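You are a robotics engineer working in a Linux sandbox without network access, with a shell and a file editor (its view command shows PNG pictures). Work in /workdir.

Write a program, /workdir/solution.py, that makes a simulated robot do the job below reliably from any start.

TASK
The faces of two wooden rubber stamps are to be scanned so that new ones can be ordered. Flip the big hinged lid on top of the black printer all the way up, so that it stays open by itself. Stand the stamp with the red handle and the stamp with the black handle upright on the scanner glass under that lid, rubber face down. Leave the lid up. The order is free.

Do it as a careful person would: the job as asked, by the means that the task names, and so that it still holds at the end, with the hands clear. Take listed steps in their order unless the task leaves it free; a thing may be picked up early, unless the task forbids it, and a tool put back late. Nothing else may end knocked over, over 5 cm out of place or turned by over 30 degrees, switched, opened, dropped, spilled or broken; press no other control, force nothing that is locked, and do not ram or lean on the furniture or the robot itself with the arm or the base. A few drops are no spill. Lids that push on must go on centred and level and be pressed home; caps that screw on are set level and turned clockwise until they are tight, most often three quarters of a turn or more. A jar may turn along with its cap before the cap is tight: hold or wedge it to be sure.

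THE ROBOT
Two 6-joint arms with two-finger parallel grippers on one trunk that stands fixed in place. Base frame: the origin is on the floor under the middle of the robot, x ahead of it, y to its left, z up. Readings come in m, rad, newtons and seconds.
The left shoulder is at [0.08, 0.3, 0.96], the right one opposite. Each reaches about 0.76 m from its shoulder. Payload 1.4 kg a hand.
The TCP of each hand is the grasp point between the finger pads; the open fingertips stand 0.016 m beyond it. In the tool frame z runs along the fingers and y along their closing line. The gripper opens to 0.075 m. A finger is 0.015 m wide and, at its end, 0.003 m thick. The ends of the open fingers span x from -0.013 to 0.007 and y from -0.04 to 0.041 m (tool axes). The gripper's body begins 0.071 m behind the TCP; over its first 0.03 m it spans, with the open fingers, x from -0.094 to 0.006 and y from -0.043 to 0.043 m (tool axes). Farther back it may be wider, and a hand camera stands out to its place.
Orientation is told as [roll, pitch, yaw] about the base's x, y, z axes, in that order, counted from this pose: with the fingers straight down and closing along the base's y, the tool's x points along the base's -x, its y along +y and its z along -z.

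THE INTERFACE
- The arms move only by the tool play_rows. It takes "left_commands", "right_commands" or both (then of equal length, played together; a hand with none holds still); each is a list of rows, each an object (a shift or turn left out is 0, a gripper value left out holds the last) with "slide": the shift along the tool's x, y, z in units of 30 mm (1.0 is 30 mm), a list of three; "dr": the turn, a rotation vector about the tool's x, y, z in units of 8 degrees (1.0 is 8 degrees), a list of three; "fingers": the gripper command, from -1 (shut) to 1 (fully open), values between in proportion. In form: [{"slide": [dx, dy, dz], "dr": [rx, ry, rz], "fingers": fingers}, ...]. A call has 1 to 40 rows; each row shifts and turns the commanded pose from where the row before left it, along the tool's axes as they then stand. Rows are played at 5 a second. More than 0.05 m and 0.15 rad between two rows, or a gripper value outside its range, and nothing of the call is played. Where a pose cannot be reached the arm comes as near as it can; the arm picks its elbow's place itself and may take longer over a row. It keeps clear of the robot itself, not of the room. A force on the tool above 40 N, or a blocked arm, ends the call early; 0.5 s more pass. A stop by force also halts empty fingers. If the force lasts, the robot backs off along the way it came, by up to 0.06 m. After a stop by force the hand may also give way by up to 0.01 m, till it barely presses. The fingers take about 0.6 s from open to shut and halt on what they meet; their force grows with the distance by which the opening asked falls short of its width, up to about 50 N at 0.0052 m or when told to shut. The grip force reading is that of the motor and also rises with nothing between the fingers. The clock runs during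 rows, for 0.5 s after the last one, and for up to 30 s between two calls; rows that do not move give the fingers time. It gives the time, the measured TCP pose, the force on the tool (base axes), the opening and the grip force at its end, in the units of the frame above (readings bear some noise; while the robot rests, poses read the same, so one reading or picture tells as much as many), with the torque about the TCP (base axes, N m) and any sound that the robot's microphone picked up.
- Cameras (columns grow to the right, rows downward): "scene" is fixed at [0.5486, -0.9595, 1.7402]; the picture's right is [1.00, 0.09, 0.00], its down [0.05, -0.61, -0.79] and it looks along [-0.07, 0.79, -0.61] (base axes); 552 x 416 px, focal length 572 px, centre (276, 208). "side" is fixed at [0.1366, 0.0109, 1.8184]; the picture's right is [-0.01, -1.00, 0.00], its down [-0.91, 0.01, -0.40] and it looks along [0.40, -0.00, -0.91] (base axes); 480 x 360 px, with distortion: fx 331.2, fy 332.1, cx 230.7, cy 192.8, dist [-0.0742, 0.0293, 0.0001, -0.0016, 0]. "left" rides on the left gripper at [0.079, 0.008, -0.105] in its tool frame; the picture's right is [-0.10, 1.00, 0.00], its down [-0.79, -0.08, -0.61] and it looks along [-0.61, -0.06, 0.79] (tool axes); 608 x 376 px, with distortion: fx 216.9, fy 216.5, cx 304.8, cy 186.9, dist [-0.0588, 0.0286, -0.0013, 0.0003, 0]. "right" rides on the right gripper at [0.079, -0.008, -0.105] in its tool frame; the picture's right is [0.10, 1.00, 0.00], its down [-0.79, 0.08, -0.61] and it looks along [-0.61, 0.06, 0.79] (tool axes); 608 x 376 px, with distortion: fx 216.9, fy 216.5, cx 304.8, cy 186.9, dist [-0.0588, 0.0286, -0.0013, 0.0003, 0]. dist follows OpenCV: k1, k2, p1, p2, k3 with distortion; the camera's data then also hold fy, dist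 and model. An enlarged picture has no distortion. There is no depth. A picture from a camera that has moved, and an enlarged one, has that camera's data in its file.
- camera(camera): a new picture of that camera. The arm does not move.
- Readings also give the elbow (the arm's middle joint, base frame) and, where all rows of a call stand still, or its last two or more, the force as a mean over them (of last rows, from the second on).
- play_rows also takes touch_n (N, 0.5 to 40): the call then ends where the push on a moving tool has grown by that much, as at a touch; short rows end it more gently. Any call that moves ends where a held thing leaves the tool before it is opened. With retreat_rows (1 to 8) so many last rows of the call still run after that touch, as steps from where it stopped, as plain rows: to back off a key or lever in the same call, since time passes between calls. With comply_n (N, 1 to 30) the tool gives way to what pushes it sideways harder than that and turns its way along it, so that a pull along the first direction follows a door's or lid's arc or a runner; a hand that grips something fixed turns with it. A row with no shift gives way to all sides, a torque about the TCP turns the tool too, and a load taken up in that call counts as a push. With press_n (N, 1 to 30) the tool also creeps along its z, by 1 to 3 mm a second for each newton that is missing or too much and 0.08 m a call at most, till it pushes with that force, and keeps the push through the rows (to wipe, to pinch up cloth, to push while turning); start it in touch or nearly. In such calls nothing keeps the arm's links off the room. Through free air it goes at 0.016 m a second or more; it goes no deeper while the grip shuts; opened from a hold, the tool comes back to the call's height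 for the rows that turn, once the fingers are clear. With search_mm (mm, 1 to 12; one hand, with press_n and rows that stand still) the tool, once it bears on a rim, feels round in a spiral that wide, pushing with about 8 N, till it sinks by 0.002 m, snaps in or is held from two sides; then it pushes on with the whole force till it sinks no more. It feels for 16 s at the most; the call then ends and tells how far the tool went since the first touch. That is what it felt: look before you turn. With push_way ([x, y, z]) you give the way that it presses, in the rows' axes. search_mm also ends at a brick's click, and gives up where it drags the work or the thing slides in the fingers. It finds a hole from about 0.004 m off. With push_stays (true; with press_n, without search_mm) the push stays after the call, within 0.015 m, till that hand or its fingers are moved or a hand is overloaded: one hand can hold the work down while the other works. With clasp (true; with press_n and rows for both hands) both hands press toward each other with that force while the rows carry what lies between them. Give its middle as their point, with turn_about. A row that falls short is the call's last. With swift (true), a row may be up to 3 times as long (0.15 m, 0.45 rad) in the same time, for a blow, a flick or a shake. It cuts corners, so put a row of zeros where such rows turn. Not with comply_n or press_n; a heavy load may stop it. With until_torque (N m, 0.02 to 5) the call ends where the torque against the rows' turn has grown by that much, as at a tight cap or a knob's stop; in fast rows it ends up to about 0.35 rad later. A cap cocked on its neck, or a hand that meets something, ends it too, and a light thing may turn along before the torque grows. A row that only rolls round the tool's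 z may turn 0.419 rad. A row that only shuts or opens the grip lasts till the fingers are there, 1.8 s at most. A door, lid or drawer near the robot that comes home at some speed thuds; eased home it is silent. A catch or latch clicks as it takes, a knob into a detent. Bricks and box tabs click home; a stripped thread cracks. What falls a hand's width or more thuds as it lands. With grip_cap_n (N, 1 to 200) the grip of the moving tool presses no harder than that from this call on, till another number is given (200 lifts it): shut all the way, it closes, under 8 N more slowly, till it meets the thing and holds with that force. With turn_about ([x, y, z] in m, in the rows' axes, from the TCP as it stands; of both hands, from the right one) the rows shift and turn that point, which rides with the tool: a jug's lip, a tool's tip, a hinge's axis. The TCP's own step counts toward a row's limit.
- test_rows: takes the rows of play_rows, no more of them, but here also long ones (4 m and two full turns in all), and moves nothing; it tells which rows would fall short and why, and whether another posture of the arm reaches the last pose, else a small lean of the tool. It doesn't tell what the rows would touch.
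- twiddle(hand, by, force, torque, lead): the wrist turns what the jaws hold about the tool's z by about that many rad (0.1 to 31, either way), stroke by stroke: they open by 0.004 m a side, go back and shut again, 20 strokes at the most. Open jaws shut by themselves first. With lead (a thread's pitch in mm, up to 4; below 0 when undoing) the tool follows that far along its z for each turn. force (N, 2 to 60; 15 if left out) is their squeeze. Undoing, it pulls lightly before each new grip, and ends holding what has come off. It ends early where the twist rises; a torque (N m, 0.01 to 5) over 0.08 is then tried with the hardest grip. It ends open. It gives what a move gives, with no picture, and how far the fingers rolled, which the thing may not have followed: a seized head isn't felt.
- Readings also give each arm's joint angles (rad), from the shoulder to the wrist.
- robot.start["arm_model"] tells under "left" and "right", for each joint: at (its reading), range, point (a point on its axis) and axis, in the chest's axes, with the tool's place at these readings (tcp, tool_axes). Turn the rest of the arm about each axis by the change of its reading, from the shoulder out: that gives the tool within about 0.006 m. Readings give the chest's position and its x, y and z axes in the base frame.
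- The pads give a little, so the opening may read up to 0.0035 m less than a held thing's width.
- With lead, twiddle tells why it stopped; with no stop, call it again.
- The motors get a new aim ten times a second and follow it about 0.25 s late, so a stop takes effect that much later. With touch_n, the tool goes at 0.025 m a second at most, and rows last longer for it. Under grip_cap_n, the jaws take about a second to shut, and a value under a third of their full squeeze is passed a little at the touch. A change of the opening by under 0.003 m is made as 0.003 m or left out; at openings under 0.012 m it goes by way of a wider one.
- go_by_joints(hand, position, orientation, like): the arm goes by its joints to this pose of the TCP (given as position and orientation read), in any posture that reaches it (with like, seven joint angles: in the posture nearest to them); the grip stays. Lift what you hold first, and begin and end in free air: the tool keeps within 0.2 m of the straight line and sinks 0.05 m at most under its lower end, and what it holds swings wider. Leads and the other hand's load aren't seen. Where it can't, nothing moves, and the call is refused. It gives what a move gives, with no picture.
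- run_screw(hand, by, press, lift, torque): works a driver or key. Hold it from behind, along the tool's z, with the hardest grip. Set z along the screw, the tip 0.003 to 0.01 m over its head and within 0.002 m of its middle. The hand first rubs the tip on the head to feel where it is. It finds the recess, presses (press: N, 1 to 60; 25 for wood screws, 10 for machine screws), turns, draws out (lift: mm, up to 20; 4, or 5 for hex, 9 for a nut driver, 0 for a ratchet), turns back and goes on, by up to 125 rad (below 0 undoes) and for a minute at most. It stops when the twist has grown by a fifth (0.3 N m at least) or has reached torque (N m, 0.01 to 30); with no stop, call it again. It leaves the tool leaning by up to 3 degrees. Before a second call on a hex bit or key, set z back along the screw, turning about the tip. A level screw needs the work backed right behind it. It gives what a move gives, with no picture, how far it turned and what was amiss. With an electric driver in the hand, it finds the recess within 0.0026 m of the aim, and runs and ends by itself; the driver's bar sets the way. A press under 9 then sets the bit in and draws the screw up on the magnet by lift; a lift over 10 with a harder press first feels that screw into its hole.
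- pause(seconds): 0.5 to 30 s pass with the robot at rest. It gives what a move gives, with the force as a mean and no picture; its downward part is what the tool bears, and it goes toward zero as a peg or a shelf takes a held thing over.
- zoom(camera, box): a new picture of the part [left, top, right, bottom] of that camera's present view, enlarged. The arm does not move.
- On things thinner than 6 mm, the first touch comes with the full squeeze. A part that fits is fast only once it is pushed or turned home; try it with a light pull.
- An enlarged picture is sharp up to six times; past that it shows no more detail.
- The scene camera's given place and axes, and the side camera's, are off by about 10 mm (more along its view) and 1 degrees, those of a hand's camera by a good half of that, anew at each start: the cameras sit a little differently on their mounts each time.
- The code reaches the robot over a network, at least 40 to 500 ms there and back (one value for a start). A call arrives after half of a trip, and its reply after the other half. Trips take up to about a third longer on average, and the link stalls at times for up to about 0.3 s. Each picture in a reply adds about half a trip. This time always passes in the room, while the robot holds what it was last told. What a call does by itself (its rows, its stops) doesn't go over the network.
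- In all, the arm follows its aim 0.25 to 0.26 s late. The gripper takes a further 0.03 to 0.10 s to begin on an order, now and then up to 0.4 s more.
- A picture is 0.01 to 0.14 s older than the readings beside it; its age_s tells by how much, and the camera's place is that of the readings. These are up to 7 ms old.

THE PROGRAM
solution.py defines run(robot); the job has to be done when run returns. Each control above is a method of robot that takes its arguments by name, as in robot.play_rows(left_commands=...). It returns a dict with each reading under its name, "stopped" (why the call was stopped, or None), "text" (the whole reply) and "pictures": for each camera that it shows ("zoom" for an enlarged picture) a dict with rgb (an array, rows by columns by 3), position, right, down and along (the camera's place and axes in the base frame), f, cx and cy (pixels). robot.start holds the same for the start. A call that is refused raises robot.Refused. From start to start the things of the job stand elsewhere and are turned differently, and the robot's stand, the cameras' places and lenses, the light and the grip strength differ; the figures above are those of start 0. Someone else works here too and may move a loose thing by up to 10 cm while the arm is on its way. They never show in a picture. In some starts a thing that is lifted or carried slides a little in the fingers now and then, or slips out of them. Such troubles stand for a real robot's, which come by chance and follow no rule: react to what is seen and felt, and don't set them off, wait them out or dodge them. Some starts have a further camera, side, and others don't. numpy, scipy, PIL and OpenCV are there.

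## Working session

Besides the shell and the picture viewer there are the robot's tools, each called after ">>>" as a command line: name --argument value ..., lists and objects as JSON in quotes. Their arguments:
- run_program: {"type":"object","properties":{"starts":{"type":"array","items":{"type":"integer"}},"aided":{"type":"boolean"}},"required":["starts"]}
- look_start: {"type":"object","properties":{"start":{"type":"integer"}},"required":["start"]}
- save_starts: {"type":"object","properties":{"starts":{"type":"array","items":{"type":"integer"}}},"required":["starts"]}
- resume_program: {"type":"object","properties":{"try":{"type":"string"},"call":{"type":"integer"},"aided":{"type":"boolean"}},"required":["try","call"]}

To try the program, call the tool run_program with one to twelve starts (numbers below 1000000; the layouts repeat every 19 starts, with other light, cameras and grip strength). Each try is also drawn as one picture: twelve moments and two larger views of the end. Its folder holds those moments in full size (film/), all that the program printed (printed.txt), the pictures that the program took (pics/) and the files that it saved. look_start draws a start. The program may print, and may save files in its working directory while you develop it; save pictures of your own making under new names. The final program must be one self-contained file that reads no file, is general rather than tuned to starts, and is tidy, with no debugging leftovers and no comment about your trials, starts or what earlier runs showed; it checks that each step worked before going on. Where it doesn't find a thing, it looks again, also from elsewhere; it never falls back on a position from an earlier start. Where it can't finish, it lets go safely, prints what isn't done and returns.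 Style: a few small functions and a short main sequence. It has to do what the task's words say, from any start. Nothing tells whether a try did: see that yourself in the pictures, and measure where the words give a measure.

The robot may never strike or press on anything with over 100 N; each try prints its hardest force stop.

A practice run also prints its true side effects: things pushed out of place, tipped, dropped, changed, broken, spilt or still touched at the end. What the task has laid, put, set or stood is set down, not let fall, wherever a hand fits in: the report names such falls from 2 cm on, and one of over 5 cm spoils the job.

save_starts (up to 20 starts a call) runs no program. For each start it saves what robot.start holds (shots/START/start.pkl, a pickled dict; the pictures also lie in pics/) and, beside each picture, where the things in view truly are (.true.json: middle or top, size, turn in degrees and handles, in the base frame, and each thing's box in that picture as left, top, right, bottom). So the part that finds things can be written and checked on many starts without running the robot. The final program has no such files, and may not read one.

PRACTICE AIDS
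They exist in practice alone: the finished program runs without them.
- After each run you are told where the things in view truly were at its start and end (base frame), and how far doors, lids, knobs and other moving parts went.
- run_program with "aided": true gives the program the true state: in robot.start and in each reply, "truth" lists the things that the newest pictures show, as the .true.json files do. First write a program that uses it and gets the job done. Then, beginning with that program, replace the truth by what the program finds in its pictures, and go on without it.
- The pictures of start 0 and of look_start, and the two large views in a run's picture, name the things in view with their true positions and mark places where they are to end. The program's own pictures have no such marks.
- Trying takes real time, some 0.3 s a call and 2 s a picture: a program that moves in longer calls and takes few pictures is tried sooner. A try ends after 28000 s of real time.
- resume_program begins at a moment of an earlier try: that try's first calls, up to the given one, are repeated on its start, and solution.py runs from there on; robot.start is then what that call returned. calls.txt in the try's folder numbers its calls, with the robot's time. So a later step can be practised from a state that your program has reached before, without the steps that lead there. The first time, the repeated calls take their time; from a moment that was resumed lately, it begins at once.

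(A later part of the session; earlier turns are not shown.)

>>> run_program --starts '[0,1,3,12,36]' --aided true

```text
start 0: the program ran to its end; ended at 189 s after 130 calls; force stops 0; side effects: none; picture: runs/021_start0/film.png
truly, at the start (base frame, m): scanner lid middle [0.664, -0.07, 0.855], turned to -0.0 degrees (shut 0.0, open 88.0); paid stamp middle [0.396, 0.277, 0.754], turned -145.0 degrees; scanner glass top [0.663, -0.07, 0.842], turned -90.0 degrees; true copy stamp middle [0.481, 0.225, 0.754], turned -118.0 degrees; printer power key middle [0.561, -0.254, 0.864], slid to -0.0 (shut 0.0, open 0.002); printer copy key middle [0.587, -0.254, 0.864], slid to -0.0 (shut 0.0, open 0.002); printer test page key middle [0.613, -0.254, 0.864], slid to -0.0 (shut 0.0, open 0.002); handwritten note middle [0.545, -0.404, 0.75], its own corners [[0.452, -0.452, 0.75], [0.626, -0.471, 0.75], [0.638, -0.356, 0.75], [0.464, -0.338, 0.75]], 100% lying open; printer head cleaning key middle [0.639, -0.254, 0.864], slid to -0.0 (shut 0.0, open 0.002); printer output flap middle [0.535, -0.102, 0.787], turned to 0.0 degrees (shut 0.0, open 88.0); paper slip middle [0.424, -0.095, 0.72], its own corners [[0.415, -0.145, 0.72], [0.474, -0.08, 0.72], [0.434, -0.044, 0.72], [0.375, -0.109, 0.72]], 100% lying open; usb lead middle [0.544, -0.543, 0.768]; paper cassette middle [0.609, -0.102, 0.734], slid to 0.0 (shut 0.0, open 0.165); wad of copy paper middle [0.623, -0.102, 0.733], turned -90.0 degrees; printer plug middle [0.711, -0.421, 0.784], turned 12.0 degrees; printer cord middle [0.73, -0.338, 0.763]
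truly, at the end (base frame, m): scanner lid middle [0.784, -0.069, 0.987], turned to 88.0 degrees (shut 0.0, open 88.0); paid stamp middle [0.613, -0.054, 0.876], turned -172.0 degrees; scanner glass top [0.67, -0.071, 0.842], turned -89.0 degrees; true copy stamp middle [0.645, 0.014, 0.876], turned -132.0 degrees; printer power key middle [0.57, -0.256, 0.864], slid to -0.0 (shut 0.0, open 0.002); printer copy key middle [0.596, -0.256, 0.864], slid to -0.0 (shut 0.0, open 0.002); printer test page key middle [0.622, -0.255, 0.864], slid to -0.0 (shut 0.0, open 0.002); printer head cleaning key middle [0.648, -0.255, 0.864], slid to -0.0 (shut 0.0, open 0.002); handwritten note middle [0.545, -0.404, 0.75], its own corners [[0.452, -0.452, 0.75], [0.626, -0.47, 0.75], [0.638, -0.356, 0.75], [0.464, -0.338, 0.75]], 100% lying open; printer output flap middle [0.543, -0.104, 0.787], turned to 0.0 degrees (shut 0.0, open 88.0); usb lead middle [0.544, -0.543, 0.768]; paper slip middle [0.424, -0.095, 0.72], its own corners [[0.415, -0.145, 0.72], [0.474, -0.08, 0.72], [0.434, -0.044, 0.72], [0.375, -0.109, 0.72]], 100% lying open; power strip switch middle [0.667, -0.426, 0.783], turned to 12.0 degrees (shut -12.0, open 12.0); calculator zero key middle [0.461, -0.637, 0.781], slid to -0.0 (shut 0.0, open 0.002); calculator point key middle [0.48, -0.64, 0.781], slid to -0.0 (shut 0.0, open 0.002); printer plug middle [0.711, -0.418, 0.784], turned 10.0 degrees
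truly, parts that move: scanner lid turns from 0 (shut) to 88 (open) degrees: -0 at the start, -0 to 88 on the way, 88 at the end; printer power key slides from 0 (shut) to 2 (open) mm: -0 at the start, -0 to -0 on the way, -0 at the end; printer copy key slides from 0 (shut) to 2 (open) mm: -0 at the start, -0 to -0 on the way, -0 at the end; printer test page key slides from 0 (shut) to 2 (open) mm: -0 at the start, -0 to -0 on the way, -0 at the end; printer head cleaning key slides from 0 (shut) to 2 (open) mm: -0 at the start, -0 to -0 on the way, -0 at the end; printer output flap turns from 0 (shut) to 88 (open) degrees: 0 at the start, 0 to 0 on the way, 0 at the end; paper cassette slides from 0 (shut) to 165 (open) mm: 0 at the start, 0 to 0 on the way, 0 at the end; ink port flap turns from 0 (shut) to 100 (open) degrees: -0 at the start, -0 to -0 on the way, -0 at the end

start 1: the program ran to its end; ended at 169 s after 132 calls; force stops 0; side effects: none; picture: runs/021_start1/film.png
truly, at the start (base frame, m): scanner lid middle [0.664, -0.12, 0.855], turned to -0.0 degrees (shut 0.0, open 88.0); paid stamp middle [0.407, 0.137, 0.754], turned -58.0 degrees; scanner glass top [0.663, -0.12, 0.842], turned -90.0 degrees; true copy stamp middle [0.467, 0.305, 0.754], turned 129.0 degrees; printer power key middle [0.561, -0.304, 0.864], slid to -0.0 (shut 0.0, open 0.002); printer copy key middle [0.587, -0.304, 0.864], slid to -0.0 (shut 0.0, open 0.002); printer test page key middle [0.613, -0.304, 0.864], slid to -0.0 (shut 0.0, open 0.002); printer output flap middle [0.535, -0.152, 0.787], turned to 0.0 degrees (shut 0.0, open 88.0); paper slip middle [0.424, -0.145, 0.72], its own corners [[0.415, -0.195, 0.72], [0.474,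 -0.13, 0.72], [0.434, -0.094, 0.72], [0.375, -0.159, 0.72]], 100% lying open; printer head cleaning key middle [0.639, -0.304, 0.864], slid to -0.0 (shut 0.0, open 0.002); handwritten note middle [0.545, -0.454, 0.75], its own corners [[0.452, -0.502, 0.75], [0.626, -0.521, 0.75], [0.638, -0.406, 0.75], [0.464, -0.388, 0.75]], 100% lying open; paper cassette middle [0.609, -0.152, 0.734], slid to 0.0 (shut 0.0, open 0.165); wad of copy paper middle [0.623, -0.152, 0.733], turned -90.0 degrees; power strip switch middle [0.667, -0.481, 0.783], turned to 12.0 degrees (shut -12.0, open 12.0); usb lead middle [0.544, -0.593, 0.768]; printer middle [0.681, -0.152, 0.794], turned -90.0 degrees
truly, at the end (base frame, m): scanner lid middle [0.786, -0.12, 0.987], turned to 88.0 degrees (shut 0.0, open 88.0); paid stamp middle [0.649, -0.032, 0.876], turned -60.0 degrees; scanner glass top [0.672, -0.121, 0.842], turned -90.0 degrees; true copy stamp middle [0.608, -0.096, 0.876], turned 93.0 degrees; printer power key middle [0.571, -0.305, 0.864], slid to -0.0 (shut 0.0, open 0.002); printer copy key middle [0.597, -0.305, 0.864], slid to -0.0 (shut 0.0, open 0.002); printer test page key middle [0.623, -0.305, 0.864], slid to -0.0 (shut 0.0, open 0.002); printer head cleaning key middle [0.649, -0.305, 0.864], slid to -0.0 (shut 0.0, open 0.002); printer output flap middle [0.544, -0.154, 0.787], turned to 0.0 degrees (shut 0.0, open 88.0); handwritten note middle [0.545, -0.454, 0.75], its own corners [[0.452, -0.502, 0.75], [0.626, -0.52, 0.75], [0.638, -0.406, 0.75], [0.464, -0.388, 0.75]], 100% lying open; paper slip middle [0.424, -0.145, 0.72], its own corners [[0.415, -0.195, 0.72], [0.474, -0.13, 0.72], [0.434, -0.094, 0.72], [0.375, -0.159, 0.72]], 100% lying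 open; usb lead middle [0.544, -0.593, 0.768]; power strip switch middle [0.667, -0.476, 0.783], turned to 12.0 degrees (shut -12.0, open 12.0); paper cassette middle [0.618, -0.153, 0.734], slid to 0.0 (shut 0.0, open 0.165); wad of copy paper middle [0.632, -0.153, 0.733], turned -90.0 degrees; printer plug middle [0.711, -0.468, 0.784], turned 10.0 degrees
truly, parts that move: scanner lid turns from 0 (shut) to 88 (open) degrees: -0 at the start, -0 to 88 on the way, 88 at the end; printer power key slides from 0 (shut) to 2 (open) mm: -0 at the start, -0 to -0 on the way, -0 at the end; printer copy key slides from 0 (shut) to 2 (open) mm: -0 at the start, -0 to -0 on the way, -0 at the end; printer test page key slides from 0 (shut) to 2 (open) mm: -0 at the start, -0 to -0 on the way, -0 at the end; printer output flap turns from 0 (shut) to 88 (open) degrees: 0 at the start, 0 to 0 on the way, 0 at the end; printer head cleaning key slides from 0 (shut) to 2 (open) mm: -0 at the start, -0 to -0 on the way, -0 at the end; paper cassette slides from 0 (shut) to 165 (open) mm: 0 at the start, 0 to 0 on the way, 0 at the end; power strip switch turns from -12 (shut) to 12 (open) degrees: 12 at the start, 12 to 12 on the way, 12 at the end

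start 3: the program ran to its end; ended at 189 s after 134 calls; force stops 0; side effects: none; picture: runs/021_start3/film.png
truly, at the start (base frame, m): scanner lid middle [0.664, -0.12, 0.855], turned to -0.0 degrees (shut 0.0, open 88.0); paid stamp middle [0.498, 0.175, 0.754], turned -22.0 degrees; scanner glass top [0.663, -0.12, 0.842], turned -90.0 degrees; true copy stamp middle [0.52, 0.247, 0.754], turned 109.0 degrees; printer power key middle [0.561, -0.304, 0.864], slid to -0.0 (shut 0.0, open 0.002); printer copy key middle [0.587, -0.304, 0.864], slid to -0.0 (shut 0.0, open 0.002); printer test page key middle [0.613, -0.304, 0.864], slid to -0.0 (shut 0.0, open 0.002); printer output flap middle [0.535, -0.152, 0.787], turned to 0.0 degrees (shut 0.0, open 88.0); paper slip middle [0.424, -0.145, 0.72], its own corners [[0.415, -0.195, 0.72], [0.474, -0.13, 0.72], [0.434, -0.094, 0.72], [0.375, -0.159, 0.72]], 100% lying open; printer head cleaning key middle [0.639, -0.304, 0.864], slid to -0.0 (shut 0.0, open 0.002); handwritten note middle [0.545, -0.454, 0.75], its own corners [[0.452, -0.502, 0.75], [0.626, -0.521, 0.75], [0.638, -0.406, 0.75], [0.464, -0.388, 0.75]], 100% lying open; paper cassette middle [0.609, -0.152, 0.734], slid to 0.0 (shut 0.0, open 0.165); wad of copy paper middle [0.623, -0.152, 0.733], turned -90.0 degrees; power strip switch middle [0.667, -0.481, 0.783], turned to 12.0 degrees (shut -12.0, open 12.0); usb lead middle [0.544, -0.593, 0.768]; printer middle [0.681, -0.152, 0.794], turned -90.0 degrees
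truly, at the end (base frame, m): scanner lid middle [0.782, -0.119, 0.986], turned to 86.9 degrees (shut 0.0, open 88.0); paid stamp middle [0.609, -0.098, 0.876], turned -42.0 degrees; scanner glass top [0.67, -0.121, 0.842], turned -89.0 degrees; true copy stamp middle [0.642, -0.034, 0.876], turned 86.0 degrees; printer power key middle [0.57, -0.306, 0.864], slid to -0.0 (shut 0.0, open 0.002); printer copy key middle [0.596, -0.306, 0.864], slid to -0.0 (shut 0.0, open 0.002); printer test page key middle [0.622, -0.306, 0.864], slid to -0.0 (shut 0.0, open 0.002); printer head cleaning key middle [0.648, -0.305, 0.864], slid to -0.0 (shut 0.0, open 0.002); printer output flap middle [0.543, -0.155, 0.787], turned to 0.0 degrees (shut 0.0, open 88.0); handwritten note middle [0.545, -0.454, 0.75], its own corners [[0.452, -0.502, 0.75], [0.626, -0.52, 0.75], [0.638, -0.406, 0.75], [0.464, -0.388, 0.75]], 100% lying open; paper slip middle [0.424, -0.145, 0.72], its own corners [[0.415, -0.195, 0.72], [0.474, -0.13, 0.72], [0.434, -0.094, 0.72], [0.375, -0.159, 0.72]], 100% lying open; usb lead middle [0.544, -0.593, 0.768]; power strip switch middle [0.667, -0.477, 0.783], turned to 12.0 degrees (shut -12.0, open 12.0); paper cassette middle [0.617, -0.154, 0.734], slid to 0.0 (shut 0.0, open 0.165); wad of copy paper middle [0.63, -0.154, 0.733], turned -89.0 degrees; printer plug middle [0.711, -0.469, 0.784], turned 10.0 degrees
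truly, parts that move: scanner lid turns from 0 (shut) to 88 (open) degrees: -0 at the start, -0 to 86.9 on the way, 86.9 at the end; printer power key slides from 0 (shut) to 2 (open) mm: -0 at the start, -0 to -0 on the way, -0 at the end; printer copy key slides from 0 (shut) to 2 (open) mm: -0 at the start, -0 to -0 on the way, -0 at the end; printer test page key slides from 0 (shut) to 2 (open) mm: -0 at the start, -0 to -0 on the way, -0 at the end; printer output flap turns from 0 (shut) to 88 (open) degrees: 0 at the start, 0 to 0 on the way, 0 at the end; printer head cleaning key slides from 0 (shut) to 2 (open) mm: -0 at the start, -0 to -0 on the way, -0 at the end; paper cassette slides from 0 (shut) to 165 (open) mm: 0 at the start, 0 to 0 on the way, 0 at the end; power strip switch turns from -12 (shut) to 12 (open) degrees: 12 at the start, 12 to 12 on the way, 12 at the end

start 12: the program ran to its end; ended at 222 s after 152 calls; force stops 0; side effects: none; picture: runs/021_start12/film.png
truly, at the start (base frame, m): scanner lid middle [0.614, -0.07, 0.855], turned to -0.0 degrees (shut 0.0, open 88.0); paid stamp middle [0.348, 0.164, 0.754], turned -153.0 degrees; scanner glass top [0.613, -0.07, 0.842], turned -90.0 degrees; true copy stamp middle [0.504, 0.362, 0.754], turned -147.0 degrees; printer power key middle [0.511, -0.254, 0.864], slid to -0.0 (shut 0.0, open 0.002); printer copy key middle [0.537, -0.254, 0.864], slid to -0.0 (shut 0.0, open 0.002); printer test page key middle [0.563, -0.254, 0.864], slid to -0.0 (shut 0.0, open 0.002); handwritten note middle [0.495, -0.404, 0.75], its own corners [[0.402, -0.452, 0.75], [0.576, -0.471, 0.75], [0.588, -0.356, 0.75], [0.414, -0.338, 0.75]], 100% lying open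; printer head cleaning key middle [0.589, -0.254, 0.864], slid to -0.0 (shut 0.0, open 0.002); printer output flap middle [0.485, -0.102, 0.787], turned to 0.0 degrees (shut 0.0, open 88.0); paper slip middle [0.374, -0.095, 0.72], its own corners [[0.365, -0.145, 0.72], [0.424, -0.08, 0.72], [0.384, -0.044, 0.72], [0.325, -0.109, 0.72]], 100% lying open; power strip switch middle [0.617, -0.431, 0.783], turned to 12.0 degrees (shut -12.0, open 12.0); usb lead middle [0.494, -0.543, 0.768]; paper cassette middle [0.559, -0.102, 0.734], slid to 0.0 (shut 0.0, open 0.165); printer plug middle [0.661, -0.421, 0.784], turned 12.0 degrees; wad of copy paper middle [0.573, -0.102, 0.733], turned -90.0 degrees
truly, at the end (base frame, m): scanner lid middle [0.738, -0.07, 0.987], turned to 88.0 degrees (shut 0.0, open 88.0); paid stamp middle [0.574, -0.057, 0.876], turned -163.0 degrees; scanner glass top [0.623, -0.07, 0.842], turned -90.0 degrees; true copy stamp middle [0.6, 0.005, 0.876], turned 167.0 degrees; printer power key middle [0.521, -0.254, 0.864], slid to -0.0 (shut 0.0, open 0.002); printer copy key middle [0.547, -0.254, 0.864], slid to -0.0 (shut 0.0, open 0.002); printer test page key middle [0.573, -0.254, 0.864], slid to -0.0 (shut 0.0, open 0.002); printer head cleaning key middle [0.599, -0.254, 0.864], slid to -0.0 (shut 0.0, open 0.002); handwritten note middle [0.495, -0.404, 0.75], its own corners [[0.402, -0.452, 0.75], [0.576, -0.47, 0.75], [0.588, -0.356, 0.75], [0.414, -0.338, 0.75]], 100% lying open; printer output flap middle [0.495, -0.102, 0.787], turned to 0.0 degrees (shut 0.0, open 88.0); power strip switch middle [0.617, -0.426, 0.783], turned to 12.0 degrees (shut -12.0, open 12.0); usb lead middle [0.494, -0.543, 0.768]; paper slip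 middle [0.374, -0.095, 0.72], its own corners [[0.365, -0.145, 0.72], [0.424, -0.08, 0.72], [0.384, -0.044, 0.72], [0.325, -0.109, 0.72]], 100% lying open; printer plug middle [0.661, -0.418, 0.784], turned 10.0 degrees; power strip middle [0.661, -0.418, 0.765], turned 10.0 degrees; calculator zero key middle [0.411, -0.637, 0.781], slid to -0.0 (shut 0.0, open 0.002)
truly, parts that move: scanner lid turns from 0 (shut) to 88 (open) degrees: -0 at the start, -0 to 88 on the way, 88 at the end; printer power key slides from 0 (shut) to 2 (open) mm: -0 at the start, -0 to -0 on the way, -0 at the end; printer copy key slides from 0 (shut) to 2 (open) mm: -0 at the start, -0 to -0 on the way, -0 at the end; printer test page key slides from 0 (shut) to 2 (open) mm: -0 at the start, -0 to -0 on the way, -0 at the end; printer head cleaning key slides from 0 (shut) to 2 (open) mm: -0 at the start, -0 to -0 on the way, -0 at the end; printer output flap turns from 0 (shut) to 88 (open) degrees: 0 at the start, 0 to 0 on the way, 0 at the end; power strip switch turns from -12 (shut) to 12 (open) degrees: 12 at the start, 12 to 12 on the way, 12 at the end; paper cassette slides from 0 (shut) to 165 (open) mm: 0 at the start, 0 to 0 on the way, 0 at the end

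start 36: the program ran to its end; ended at 260 s after 240 calls; force stops 0; side effects: true copy stamp tipped; true copy stamp was dropped, not set down; picture: runs/021_start36/film.png
truly, at the start (base frame, m): scanner lid middle [0.714, -0.02, 0.855], turned to -0.0 degrees (shut 0.0, open 88.0); paid stamp middle [0.449, 0.249, 0.754], turned -60.0 degrees; scanner glass top [0.713, -0.02, 0.842], turned -90.0 degrees; true copy stamp middle [0.611, 0.412, 0.754], turned -62.0 degrees; printer power key middle [0.611, -0.204, 0.864], slid to -0.0 (shut 0.0, open 0.002); handwritten note middle [0.595, -0.354, 0.75], its own corners [[0.502, -0.402, 0.75], [0.676, -0.421, 0.75], [0.688, -0.306, 0.75], [0.514, -0.288, 0.75]], 100% lying open; printer copy key middle [0.637, -0.204, 0.864], slid to -0.0 (shut 0.0, open 0.002); printer test page key middle [0.663, -0.204, 0.864], slid to -0.0 (shut 0.0, open 0.002); usb lead middle [0.594, -0.493, 0.768]; printer head cleaning key middle [0.689, -0.204, 0.864], slid to -0.0 (shut 0.0, open 0.002); paper slip middle [0.474, -0.045, 0.72], its own corners [[0.465, -0.095, 0.72], [0.524, -0.03, 0.72], [0.484, 0.006, 0.72], [0.425, -0.059, 0.72]], 100% lying open; printer output flap middle [0.585, -0.052, 0.787], turned to 0.0 degrees (shut 0.0, open 88.0); calculator zero key middle [0.511, -0.587, 0.781], slid to -0.0 (shut 0.0, open 0.002); calculator point key middle [0.53, -0.59, 0.781], slid to -0.0 (shut 0.0, open 0.002); calculator double zero key middle [0.507, -0.607, 0.781], slid to -0.0 (shut 0.0, open 0.002); power strip switch middle [0.717, -0.381, 0.783], turned to 12.0 degrees (shut -12.0, open 12.0)
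truly, at the end (base frame, m): scanner lid middle [0.835, -0.019, 0.987], turned to 88.0 degrees (shut 0.0, open 88.0); paid stamp middle [0.696, 0.006, 0.876], turned -105.0 degrees; scanner glass top [0.72, -0.021, 0.842], turned -89.0 degrees; true copy stamp middle [0.462, -0.076, 0.733], turned 91.0 degrees; printer power key middle [0.621, -0.207, 0.864], slid to -0.0 (shut 0.0, open 0.002); printer copy key middle [0.647, -0.206, 0.864], slid to -0.0 (shut 0.0, open 0.002); handwritten note middle [0.595, -0.354, 0.75], its own corners [[0.502, -0.402, 0.75], [0.676, -0.42, 0.75], [0.688, -0.306, 0.75], [0.514, -0.288, 0.75]], 100% lying open; printer test page key middle [0.673, -0.206, 0.864], slid to -0.0 (shut 0.0, open 0.002); usb lead middle [0.594, -0.493, 0.768]; calculator zero key middle [0.511, -0.587, 0.781], slid to -0.0 (shut 0.0, open 0.002); laptop z key middle [0.574, -0.526, 0.76], slid to -0.0 (shut 0.0, open 0.002); printer head cleaning key middle [0.699, -0.206, 0.864], slid to -0.0 (shut 0.0, open 0.002); calculator point key middle [0.53, -0.59, 0.781], slid to -0.0 (shut 0.0, open 0.002); laptop a key middle [0.595, -0.519, 0.76], slid to -0.0 (shut 0.0, open 0.002); calculator double zero key middle [0.507, -0.607, 0.781], slid to -0.0 (shut 0.0, open 0.002); laptop q key middle [0.615, -0.513, 0.76], slid to -0.0 (shut 0.0, open 0.002)
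truly, parts that move: scanner lid turns from 0 (shut) to 88 (open) degrees: -0 at the start, -0 to 88 on the way, 88 at the end; printer power key slides from 0 (shut) to 2 (open) mm: -0 at the start, -0 to -0 on the way, -0 at the end; printer copy key slides from 0 (shut) to 2 (open) mm: -0 at the start, -0 to -0 on the way, -0 at the end; printer test page key slides from 0 (shut) to 2 (open) mm: -0 at the start, -0 to -0 on the way, -0 at the end; printer head cleaning key slides from 0 (shut) to 2 (open) mm: -0 at the start, -0 to -0 on the way, -0 at the end; printer output flap turns from 0 (shut) to 88 (open) degrees: 0 at the start, 0 to 0 on the way, 0 at the end; calculator zero key slides from 0 (shut) to 2 (open) mm: -0 at the start, -0 to -0 on the way, -0 at the end; calculator point key slides from 0 (shut) to 2 (open) mm: -0 at the start, -0 to -0 on the way, -0 at the end
Not done: not on the glass: the stamp with the red and the black handle
```

```bash
cd /workdir; cat > dev/lg.sh <<'E'
#!/bin/bash
# lg.sh run [from-pattern]
sed -n "/${2:-plan_spots}/,\$p" runs/$1/log.txt | sed -E 's/lid [-0-9.]+ piv \[[^]]*\] \|//; s/ F \[[^]]*\]//; s/\] \[[-0-9. ]*\] w/] w/; s/measure_stamp //; s/knob-pads in tool/kp/; s/array//g; s/  +/ /g' | cut -c1-${W:-200}
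E
chmod +x dev/lg.sh; dev/lg.sh 021_start36 | head -150 | awk 'NR<=12 || NR>=38' | head -100
```

```text
== plan_spots ([([ 0.6785, -0.0202, 0.842 ]), ([0.7046, 0.0512, 0.842 ])], 60)
survey_des:380 t72 [0.3623 0.2613 0.9905] e [2.3 1.3 0.6] w 0.0 paid [0.449, 0.249, 0.754] y-60 t0 | true [0.611, 0.412, 0.754] y-62 t0
 fit [0.4735 0.2437 0.7472] up [-0.07 0.02 1. ] yaw 122 misfit 0.16
 fit [0.622 0.4084 0.7608] up [-0.03 0.04 1. ] yaw 120 misfit 0.18
 fit [0.5001 0.5483 0.6823] up [0.55 0.55 0.63] yaw 143 misfit 1.85
== survey_desk {'red': ([0.4735, 0.2437, 0.7315]), 'black': ([0.622 , 0.4084, 0.7315])}
close_in:523 t74 [0.4523 0.2486 0.8811] e [-1.3 2.2 -0.3] w 0.0464 paid [0.449, 0.249, 0.754] y-60 t0 | true [0.611, 0.412, 0.754] y-62 t0
 fit [0.4664 0.2417 0.7409] up [-0.07 0.02 1. ] yaw 122 misfit 0.16
close_in:530 t76 [0.4057 0.2525 0.8694] e [ 1.9 1.3 -4.4] w 0.0464 paid [0.449, 0.249, 0.754] y-60 t0 | true [0.611, 0.412, 0.754] y-62 t0
close_in:531 t78 [0.443 0.2466 0.8131] e [-0.4 1.1 -0.7] w 0.0464 paid [0.449, 0.249, 0.754] y-60 t0 | true [0.611, 0.412, 0.754] y-62 t0
 match [0.4528 0.2415 0.7534] 0.61
== follow ('red', 'shift', ([-13.6, -0.2, 12.5]), 'kp', ([11. , -3.1, 14.6]))
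survey_gla:392 t106 [0.5599 0.0749 0.9876] e [ -7.8 3.6 -29. ] w 0.0 stopped in row 4 (left hand): the arm was blocked; the commanded pose is now the measured paid [0.68, 0.0, 0.876] y-80 t0 | true [0
 fit [ 0.932 -0.1766 0.8128] up [0.26 0.9 0.36] yaw 5 misfit 1.8
== survey_glass {}
survey_des:380 t109 [0.36 0.2576 0.989 ] e [-0. -2.4 -0.9] w 0.0 paid [0.68, 0.0, 0.876] y-80 t0 | true [0.611, 0.412, 0.754] y-62 t0
 fit [0.5447 0.4171 0.6825] up [0.14 0.03 0.99] yaw 120 misfit 0.21
 fit [0.6534 0.0138 0.8005] up [0.07 0.01 1. ] yaw 102 misfit 0.11
survey_des:380 t111 [0.4834 0.2493 0.9957] e [ 3.4 -0.7 5.6] w 0.0 paid [0.68, 0.0, 0.876] y-80 t0 | true [0.611, 0.412, 0.754] y-62 t0
 fit [0.6226 0.4043 0.7558] up [0. 0.06 1. ] yaw -60 misfit 0.24
survey_des:380 t114 [0.3357 0.1478 0.998 ] e [ 5.7 -2.2 -2.1] w 0.0 paid [0.68, 0.0, 0.876] y-80 t0 | true [0.611, 0.412, 0.754] y-62 t0
 fit [0.6104 0.3917 0.7533] up [-0. 0.08 1. ] yaw 120 misfit 0.14
survey_des:380 t116 [0.4218 0.3603 0.9994] e [ 1.9 0.3 -0.6] w 0.0 paid [0.68, 0.0, 0.876] y-80 t0 | true [0.611, 0.412, 0.754] y-62 t0
 fit [0.6277 0.4261 0.7583] up [-0.06 -0.03 1. ] yaw 121 misfit 0.26
survey_des:380 t120 [ 0.456 -0.0258 1.0399] e [ 27.3 -18.7 16.8] w 0.0 paid [0.68, 0.0, 0.876] y-80 t0 | true [0.611, 0.412, 0.754] y-62 t0
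== survey_desk {'black': ([0.6277, 0.4261, 0.7315])}
close_in:523 t124 [0.6163 0.4199 0.889 ] e [ 8.1 -1.9 7.4] w 0.0455 paid [0.68, 0.0, 0.876] y-80 t0 | true [0.611, 0.412, 0.754] y-62 t0
 fit [0.6381 0.4212 0.7547] up [-0.08 -0. 1. ] yaw 120 misfit 0.15
close_in:530 t126 [0.5821 0.4091 0.8837] e [ 6. 0.4 -3.8] w 0.0455 paid [0.68, 0.0, 0.876] y-80 t0 | true [0.611, 0.412, 0.754] y-62 t0
close_in:531 t128 [0.6181 0.4151 0.8312] e [ 2.9 -1.8 3.7] w 0.0455 paid [0.68, 0.0, 0.876] y-80 t0 | true [0.611, 0.412, 0.754] y-62 t0
 match [0.6463 0.42 0.7381] 0.43
== follow ('black', 'shift', ([ 8.2, -1.2, -16.6]), 'kp', ([30.9, -0.5, 47.1]))
close_in:540 t130 [0.6246 0.4163 0.8099] e [ 3.9 -1.2 3.6] w 0.0455 paid [0.68, 0.0, 0.876] y-80 t0 | true [0.611, 0.412, 0.754] y-62 t0
close_in:541 t131 [0.6454 0.4197 0.7811] e [ 5.3 -1.9 4.8] w 0.0455 paid [0.68, 0.0, 0.876] y-80 t0 | true [0.611, 0.412, 0.754] y-62 t0
 match [0.6203 0.4134 0.7496] 0.46
== follow ('black', 'shift', ([-26.1, -6.7, 11.5]), 'kp', ([ 4.8, -0.5, -31. ]))
close_in:540 t133 [0.5952 0.4098 0.8094] e [ 3. -1.2 -7.2] w 0.0455 paid [0.68, 0.0, 0.876] y-80 t0 | true [0.611, 0.412, 0.754] y-62 t0
close_in:541 t134 [0.6142 0.4128 0.7904] e [ 2.4 -2.3 3.8] w 0.0455 paid [0.68, 0.0, 0.876] y-80 t0 | true [0.611, 0.412, 0.754] y-62 t0
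 match [0.6159 0.4125 0.7534] 0.67
== follow ('black', 'shift', ([-4.3, -0.9, 3.9]), 'kp', ([-4.3, -0.2, -4.4]))
close_in:540 t136 [0.5994 0.4092 0.8187] e [ 8.8 -1.3 -2.8] w 0.0455 paid [0.68, 0.0, 0.876] y-80 t0 | true [0.611, 0.412, 0.754] y-62 t0
close_in:541 t137 [0.6156 0.4125 0.7943] e [ 5.3 -2.1 2.8] w 0.0455 paid [0.68, 0.0, 0.876] y-80 t0 | true [0.611, 0.412, 0.754] y-62 t0
 match [0.6159 0.4128 0.7532] 0.68
== follow ('black', 'shift', ([-0. , 0.3, -0.3]), 'kp', ([-0.1, 0.7, -3.4]))
== close_in True
carry:560 t140 [0.6175 0.4135 0.7962] e [ 7.3 -1.1 4.7] w 0.022 paid [0.68, 0.0, 0.876] y-80 t0 | true [0.611, 0.412, 0.754] y-62 t1
carry:567 t141 [0.6198 0.4116 0.8148] e [ 2.3 -1.9 -11.4] w 0.022 paid [0.68, 0.0, 0.876] y-80 t0 | true [0.612, 0.41, 0.772] y-62 t2
 match [0.617 0.4107 0.7718] 0.73
== follow ('black', 'shift', ([0., 0., 0.]), 'kp', ([ 2.5, 0.1, -4.3]))
carry:567 t144 [0.5998 0.4085 0.9341] e [ 1.9 -1. -12.4] w 0.022 paid [0.68, 0.0, 0.876] y-80 t0 | true [0.592, 0.406, 0.891] y-62 t2
 match [0.597 0.407 0.8913] 0.73
== follow ('black', 'shift', ([ 0.1, -0.6, 0.2]), 'kp', ([ 2.4, -0.4, -4.5]))
carry:567 t150 [0.6011 0.0232 0.954 ] e [2.6 1.9 7.5] w 0.022 paid [0.68, 0.0, 0.876] y-80 t0 | true [0.6, 0.038, 0.91] y-101 t1
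 match [0.5977 0.0229 0.9121] 0.63
== follow ('black', 'shift', ([-2.1, -0.8, 1.2]), 'kp', ([ 2.4, -1.6, -6.1]))
carry:567 t153 [ 0.6866 -0.0216 0.9761] e [ 8.4 -1.5 39.5] w 0.0227 paid [0.697, 0.001, 0.878] y-96 t13 | true [0.677, 0.0, 0.904] y-101 t2
 match [ 0.6833 -0.0215 0.9281] 0.66
== follow ('black', 'shift', ([-4.7, 0.7, -4.9]), 'kp', ([ 9.5, -1.4, -5.5]))
set_down:548 t154 [ 0.6909 -0.0238 0.9497] e [12.7 -3.7 35.1] w 0.0227 paid [0.707, -0.001, 0.878] y-117 t14 | true [0.686, -0.005, 0.903] y-101 t3
set_down:552 t155 [ 0.6915 -0.0239 0.9489] e [13.3 -3.8 39.3] w 0.0227 paid [0.707, -0.001, 0.878] y-117 t15 | true [0.687, -0.005, 0.903] y-101 t3
set_down:552 t156 [ 0.6941 -0.0251 0.949 ] e [15.9 -5.1 44.3] w 0.0224 paid [0.709, -0.002, 0.878] y-118 t17 | true [0.69, -0.007, 0.902] y-101 t5
set_down:555 t157 [ 0.6932 -0.0246 0.9484] e [15. -4.6 39.8] w 0.0224 paid [0.709, -0.002, 0.878] y-118 t17 | true [0.689, -0.006, 0.902] y-101 t6
withdraw:577 t158 [ 0.6885 -0.0228 0.9395] e [10.2 -2.7 30.9] w 0.0455 paid [0.701, 0.003, 0.876] y-118 t0 | true [0.475, 0.01, 0.746] y-88 t98
withdraw:578 t161 [ 0.6706 -0.012 0.993 ] e [ 4.4 -0.6 3.5] w 0.0455 paid [0.696, 0.006, 0.876] y-105 t0 | true [0.462, -0.076, 0.733] y91 t91
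withdraw:579 t162 [0.6479 0.0015 0.9911] e [ 3.9 -0.2 -8.9] w 0.0455 paid [0.696, 0.006, 0.876] y-105 t0 | true [0.462, -0.076, 0.733] y91 t91
survey_gla:392 t164 [0.5677 0.0692 1.0098] e [ 0.1 -2.2 -7. ] w 0.0 stopped in row 4 (left hand): the arm was blocked; the commanded pose is now the measured paid [0.696, 0.006, 0.876] y-105 t0 | true
== survey_glass {}
survey_des:380 t167 [0.3578 0.2587 0.9893] e [-2.2 -1.3 -0.6] w 0.0 paid [0.696, 0.006, 0.876] y-105 t0 | true [0.462, -0.076, 0.733] y91 t91
 fit [ 0.4107 -0.0757 0.6891] up [0.77 0.53 0.36] yaw 13 misfit 0.42
 fit [0.6731 0.0208 0.8115] up [0.06 0.01 1. ] yaw 76 misfit 0.17
survey_des:380 t169 [0.4804 0.2483 0.991 ] e [ 0.4 -1.7 1. ] w 0.0 paid [0.696, 0.006, 0.876] y-105 t0 | true [0.462, -0.076, 0.733] y91 t91
 fit [0.4327 0.0411 0.8526] up [ 0.02 -0.27 0.96] yaw 99 misfit 0.36
survey_des:380 t172 [0.3332 0.1487 0.9983] e [ 3.2 -1.3 -1.7] w 0.0 paid [0.696, 0.006, 0.876] y-105 t0 | true [0.462, -0.076, 0.733] y91 t91
 fit [ 0.4737 -0.1018 0.7445] up [0.62 0.55 0.55] yaw 31 misfit 0.37
survey_des:380 t174 [0.4208 0.359 1.0008] e [ 0.8 -1. 0.8] w 0.0 paid [0.696, 0.006, 0.876] y-105 t0 | true [0.462, -0.076, 0.733] y91 t91
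 fit [0.3899 0.1108 0.8802] up [-0.01 -0.11 0.99] yaw 5 misfit 0.34
survey_des:380 t179 [ 0.448 -0.0175 1.0308] e [ 19.3 -10.3 7.9] w 0.0 paid [0.696, 0.006, 0.876] y-105 t0 | true [0.462, -0.076, 0.733] y91 t91
 fit [ 0.4408 -0.0857 0.8211] up [ 0.02 -0.23 0.97] yaw 98 misfit 0.74
== survey_desk {'black': ([ 0.4737, -0.1018, 0.7315])}
close_in:523 t181 [ 0.4591 -0.085 0.8831] e [-0.3 2.9 1.6] w 0.0458 paid [0.696, 0.006, 0.876] y-105 t0 | true [0.462, -0.076, 0.733] y91 t91
 fit [ 0.4282 -0.0923 0.7799] up [-0.02 -0.23 0.97] yaw -80 misfit 0.68
== close_in False
withdraw:577 t183 [ 0.459 -0.0853 0.8834] e [-0.4 2.6 1.9] w 0.0458 paid [0.696, 0.006, 0.876] y-105 t0 | true [0.462, -0.076, 0.733] y91 t91
withdraw:578 t184 [ 0.4437 -0.0685 0.9254] e [ 2.7 -0.6 -7.9] w 0.0458 paid [0.696, 0.006, 0.876] y-105 t0 | true [0.462, -0.076, 0.733] y91 t91
withdraw:579 t186 [ 0.4237 -0.0494 0.99 ] e [ 1.6 -1.8 -9.9] w 0.0458 paid [0.696, 0.006, 0.876] y-105 t0 | true [0.462, -0.076, 0.733] y91 t91
survey_des:380 t188 [0.3639 0.2597 0.9884] e [ 3.9 -0.3 -1.5] w 0.0 paid [0.696, 0.006, 0.876] y-105 t0 | true [0.462, -0.076, 0.733] y91 t91
 fit [ 0.4816 -0.083 0.7474] up [0.65 0.6 0.47] yaw 3 misfit 0.42
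 fit [0.5013 0.5519 0.6792] up [0.55 0.56 0.62] yaw 143 misfit 1.82
survey_des:380 t191 [0.4813 0.2482 0.991 ] e [ 1.3 -1.8 0.9] w 0.0 paid [0.696, 0.006, 0.876] y-105 t0 | true [0.462, -0.076, 0.733] y91 t91
 fit [0.4318 0.0438 0.8549] up [ 0.02 -0.28 0.96] yaw 99 misfit 0.42
survey_des:380 t193 [0.3338 0.1508 0.9972] e [ 3.8 0.8 -2.8] w 0.0 paid [0.696, 0.006, 0.876] y-105 t0 | true [0.462, -0.076, 0.733] y91 t91
 fit [ 0.4736 -0.1011 0.7453] up [0.62 0.56 0.55] yaw 30 misfit 0.39
survey_des:380 t196 [0.4208 0.3603 0.9994] e [ 0.8 0.3 -0.6] w 0.0 paid [0.696, 0.006, 0.876] y-105 t0 | true [0.462, -0.076, 0.733] y91 t91
 fit [ 0.4901 -0.0704 0.7239] up [0.87 0.43 0.25] yaw -31 misfit 0.72
survey_des:380 t200 [ 0.4472 -0.0218 1.0338] e [ 18.5 -14.6 10.8] w 0.0 paid [0.696, 0.006, 0.876] y-105 t0 | true [0.462, -0.076, 0.733] y91 t91
 fit [ 0.4541 -0.0972 0.838 ] up [-0.09 -0.2 0.98] yaw 99 misfit 0.82
== survey_desk {'black': ([ 0.4736, -0.1011, 0.7315])}
close_in:523 t202 [ 0.4605 -0.0859 0.881 ] e [ 1.2 1.2 -0.4] w 0.0455 paid [0.696, 0.006, 0.876] y-105 t0 | true [0.462, -0.076, 0.733] y91 t91
 fit [ 0.4462 -0.1108 0.7436] up [0.82 0.3 0.49] yaw 73 misfit 0.41
close_in:530 t204 [ 0.441 -0.0544 0.8459] e [ 0.7 -0.3 -8.8] w 0.0455 paid [0.696, 0.006, 0.876] y-105 t0 | true [0.462, -0.076, 0.733] y91 t91
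```

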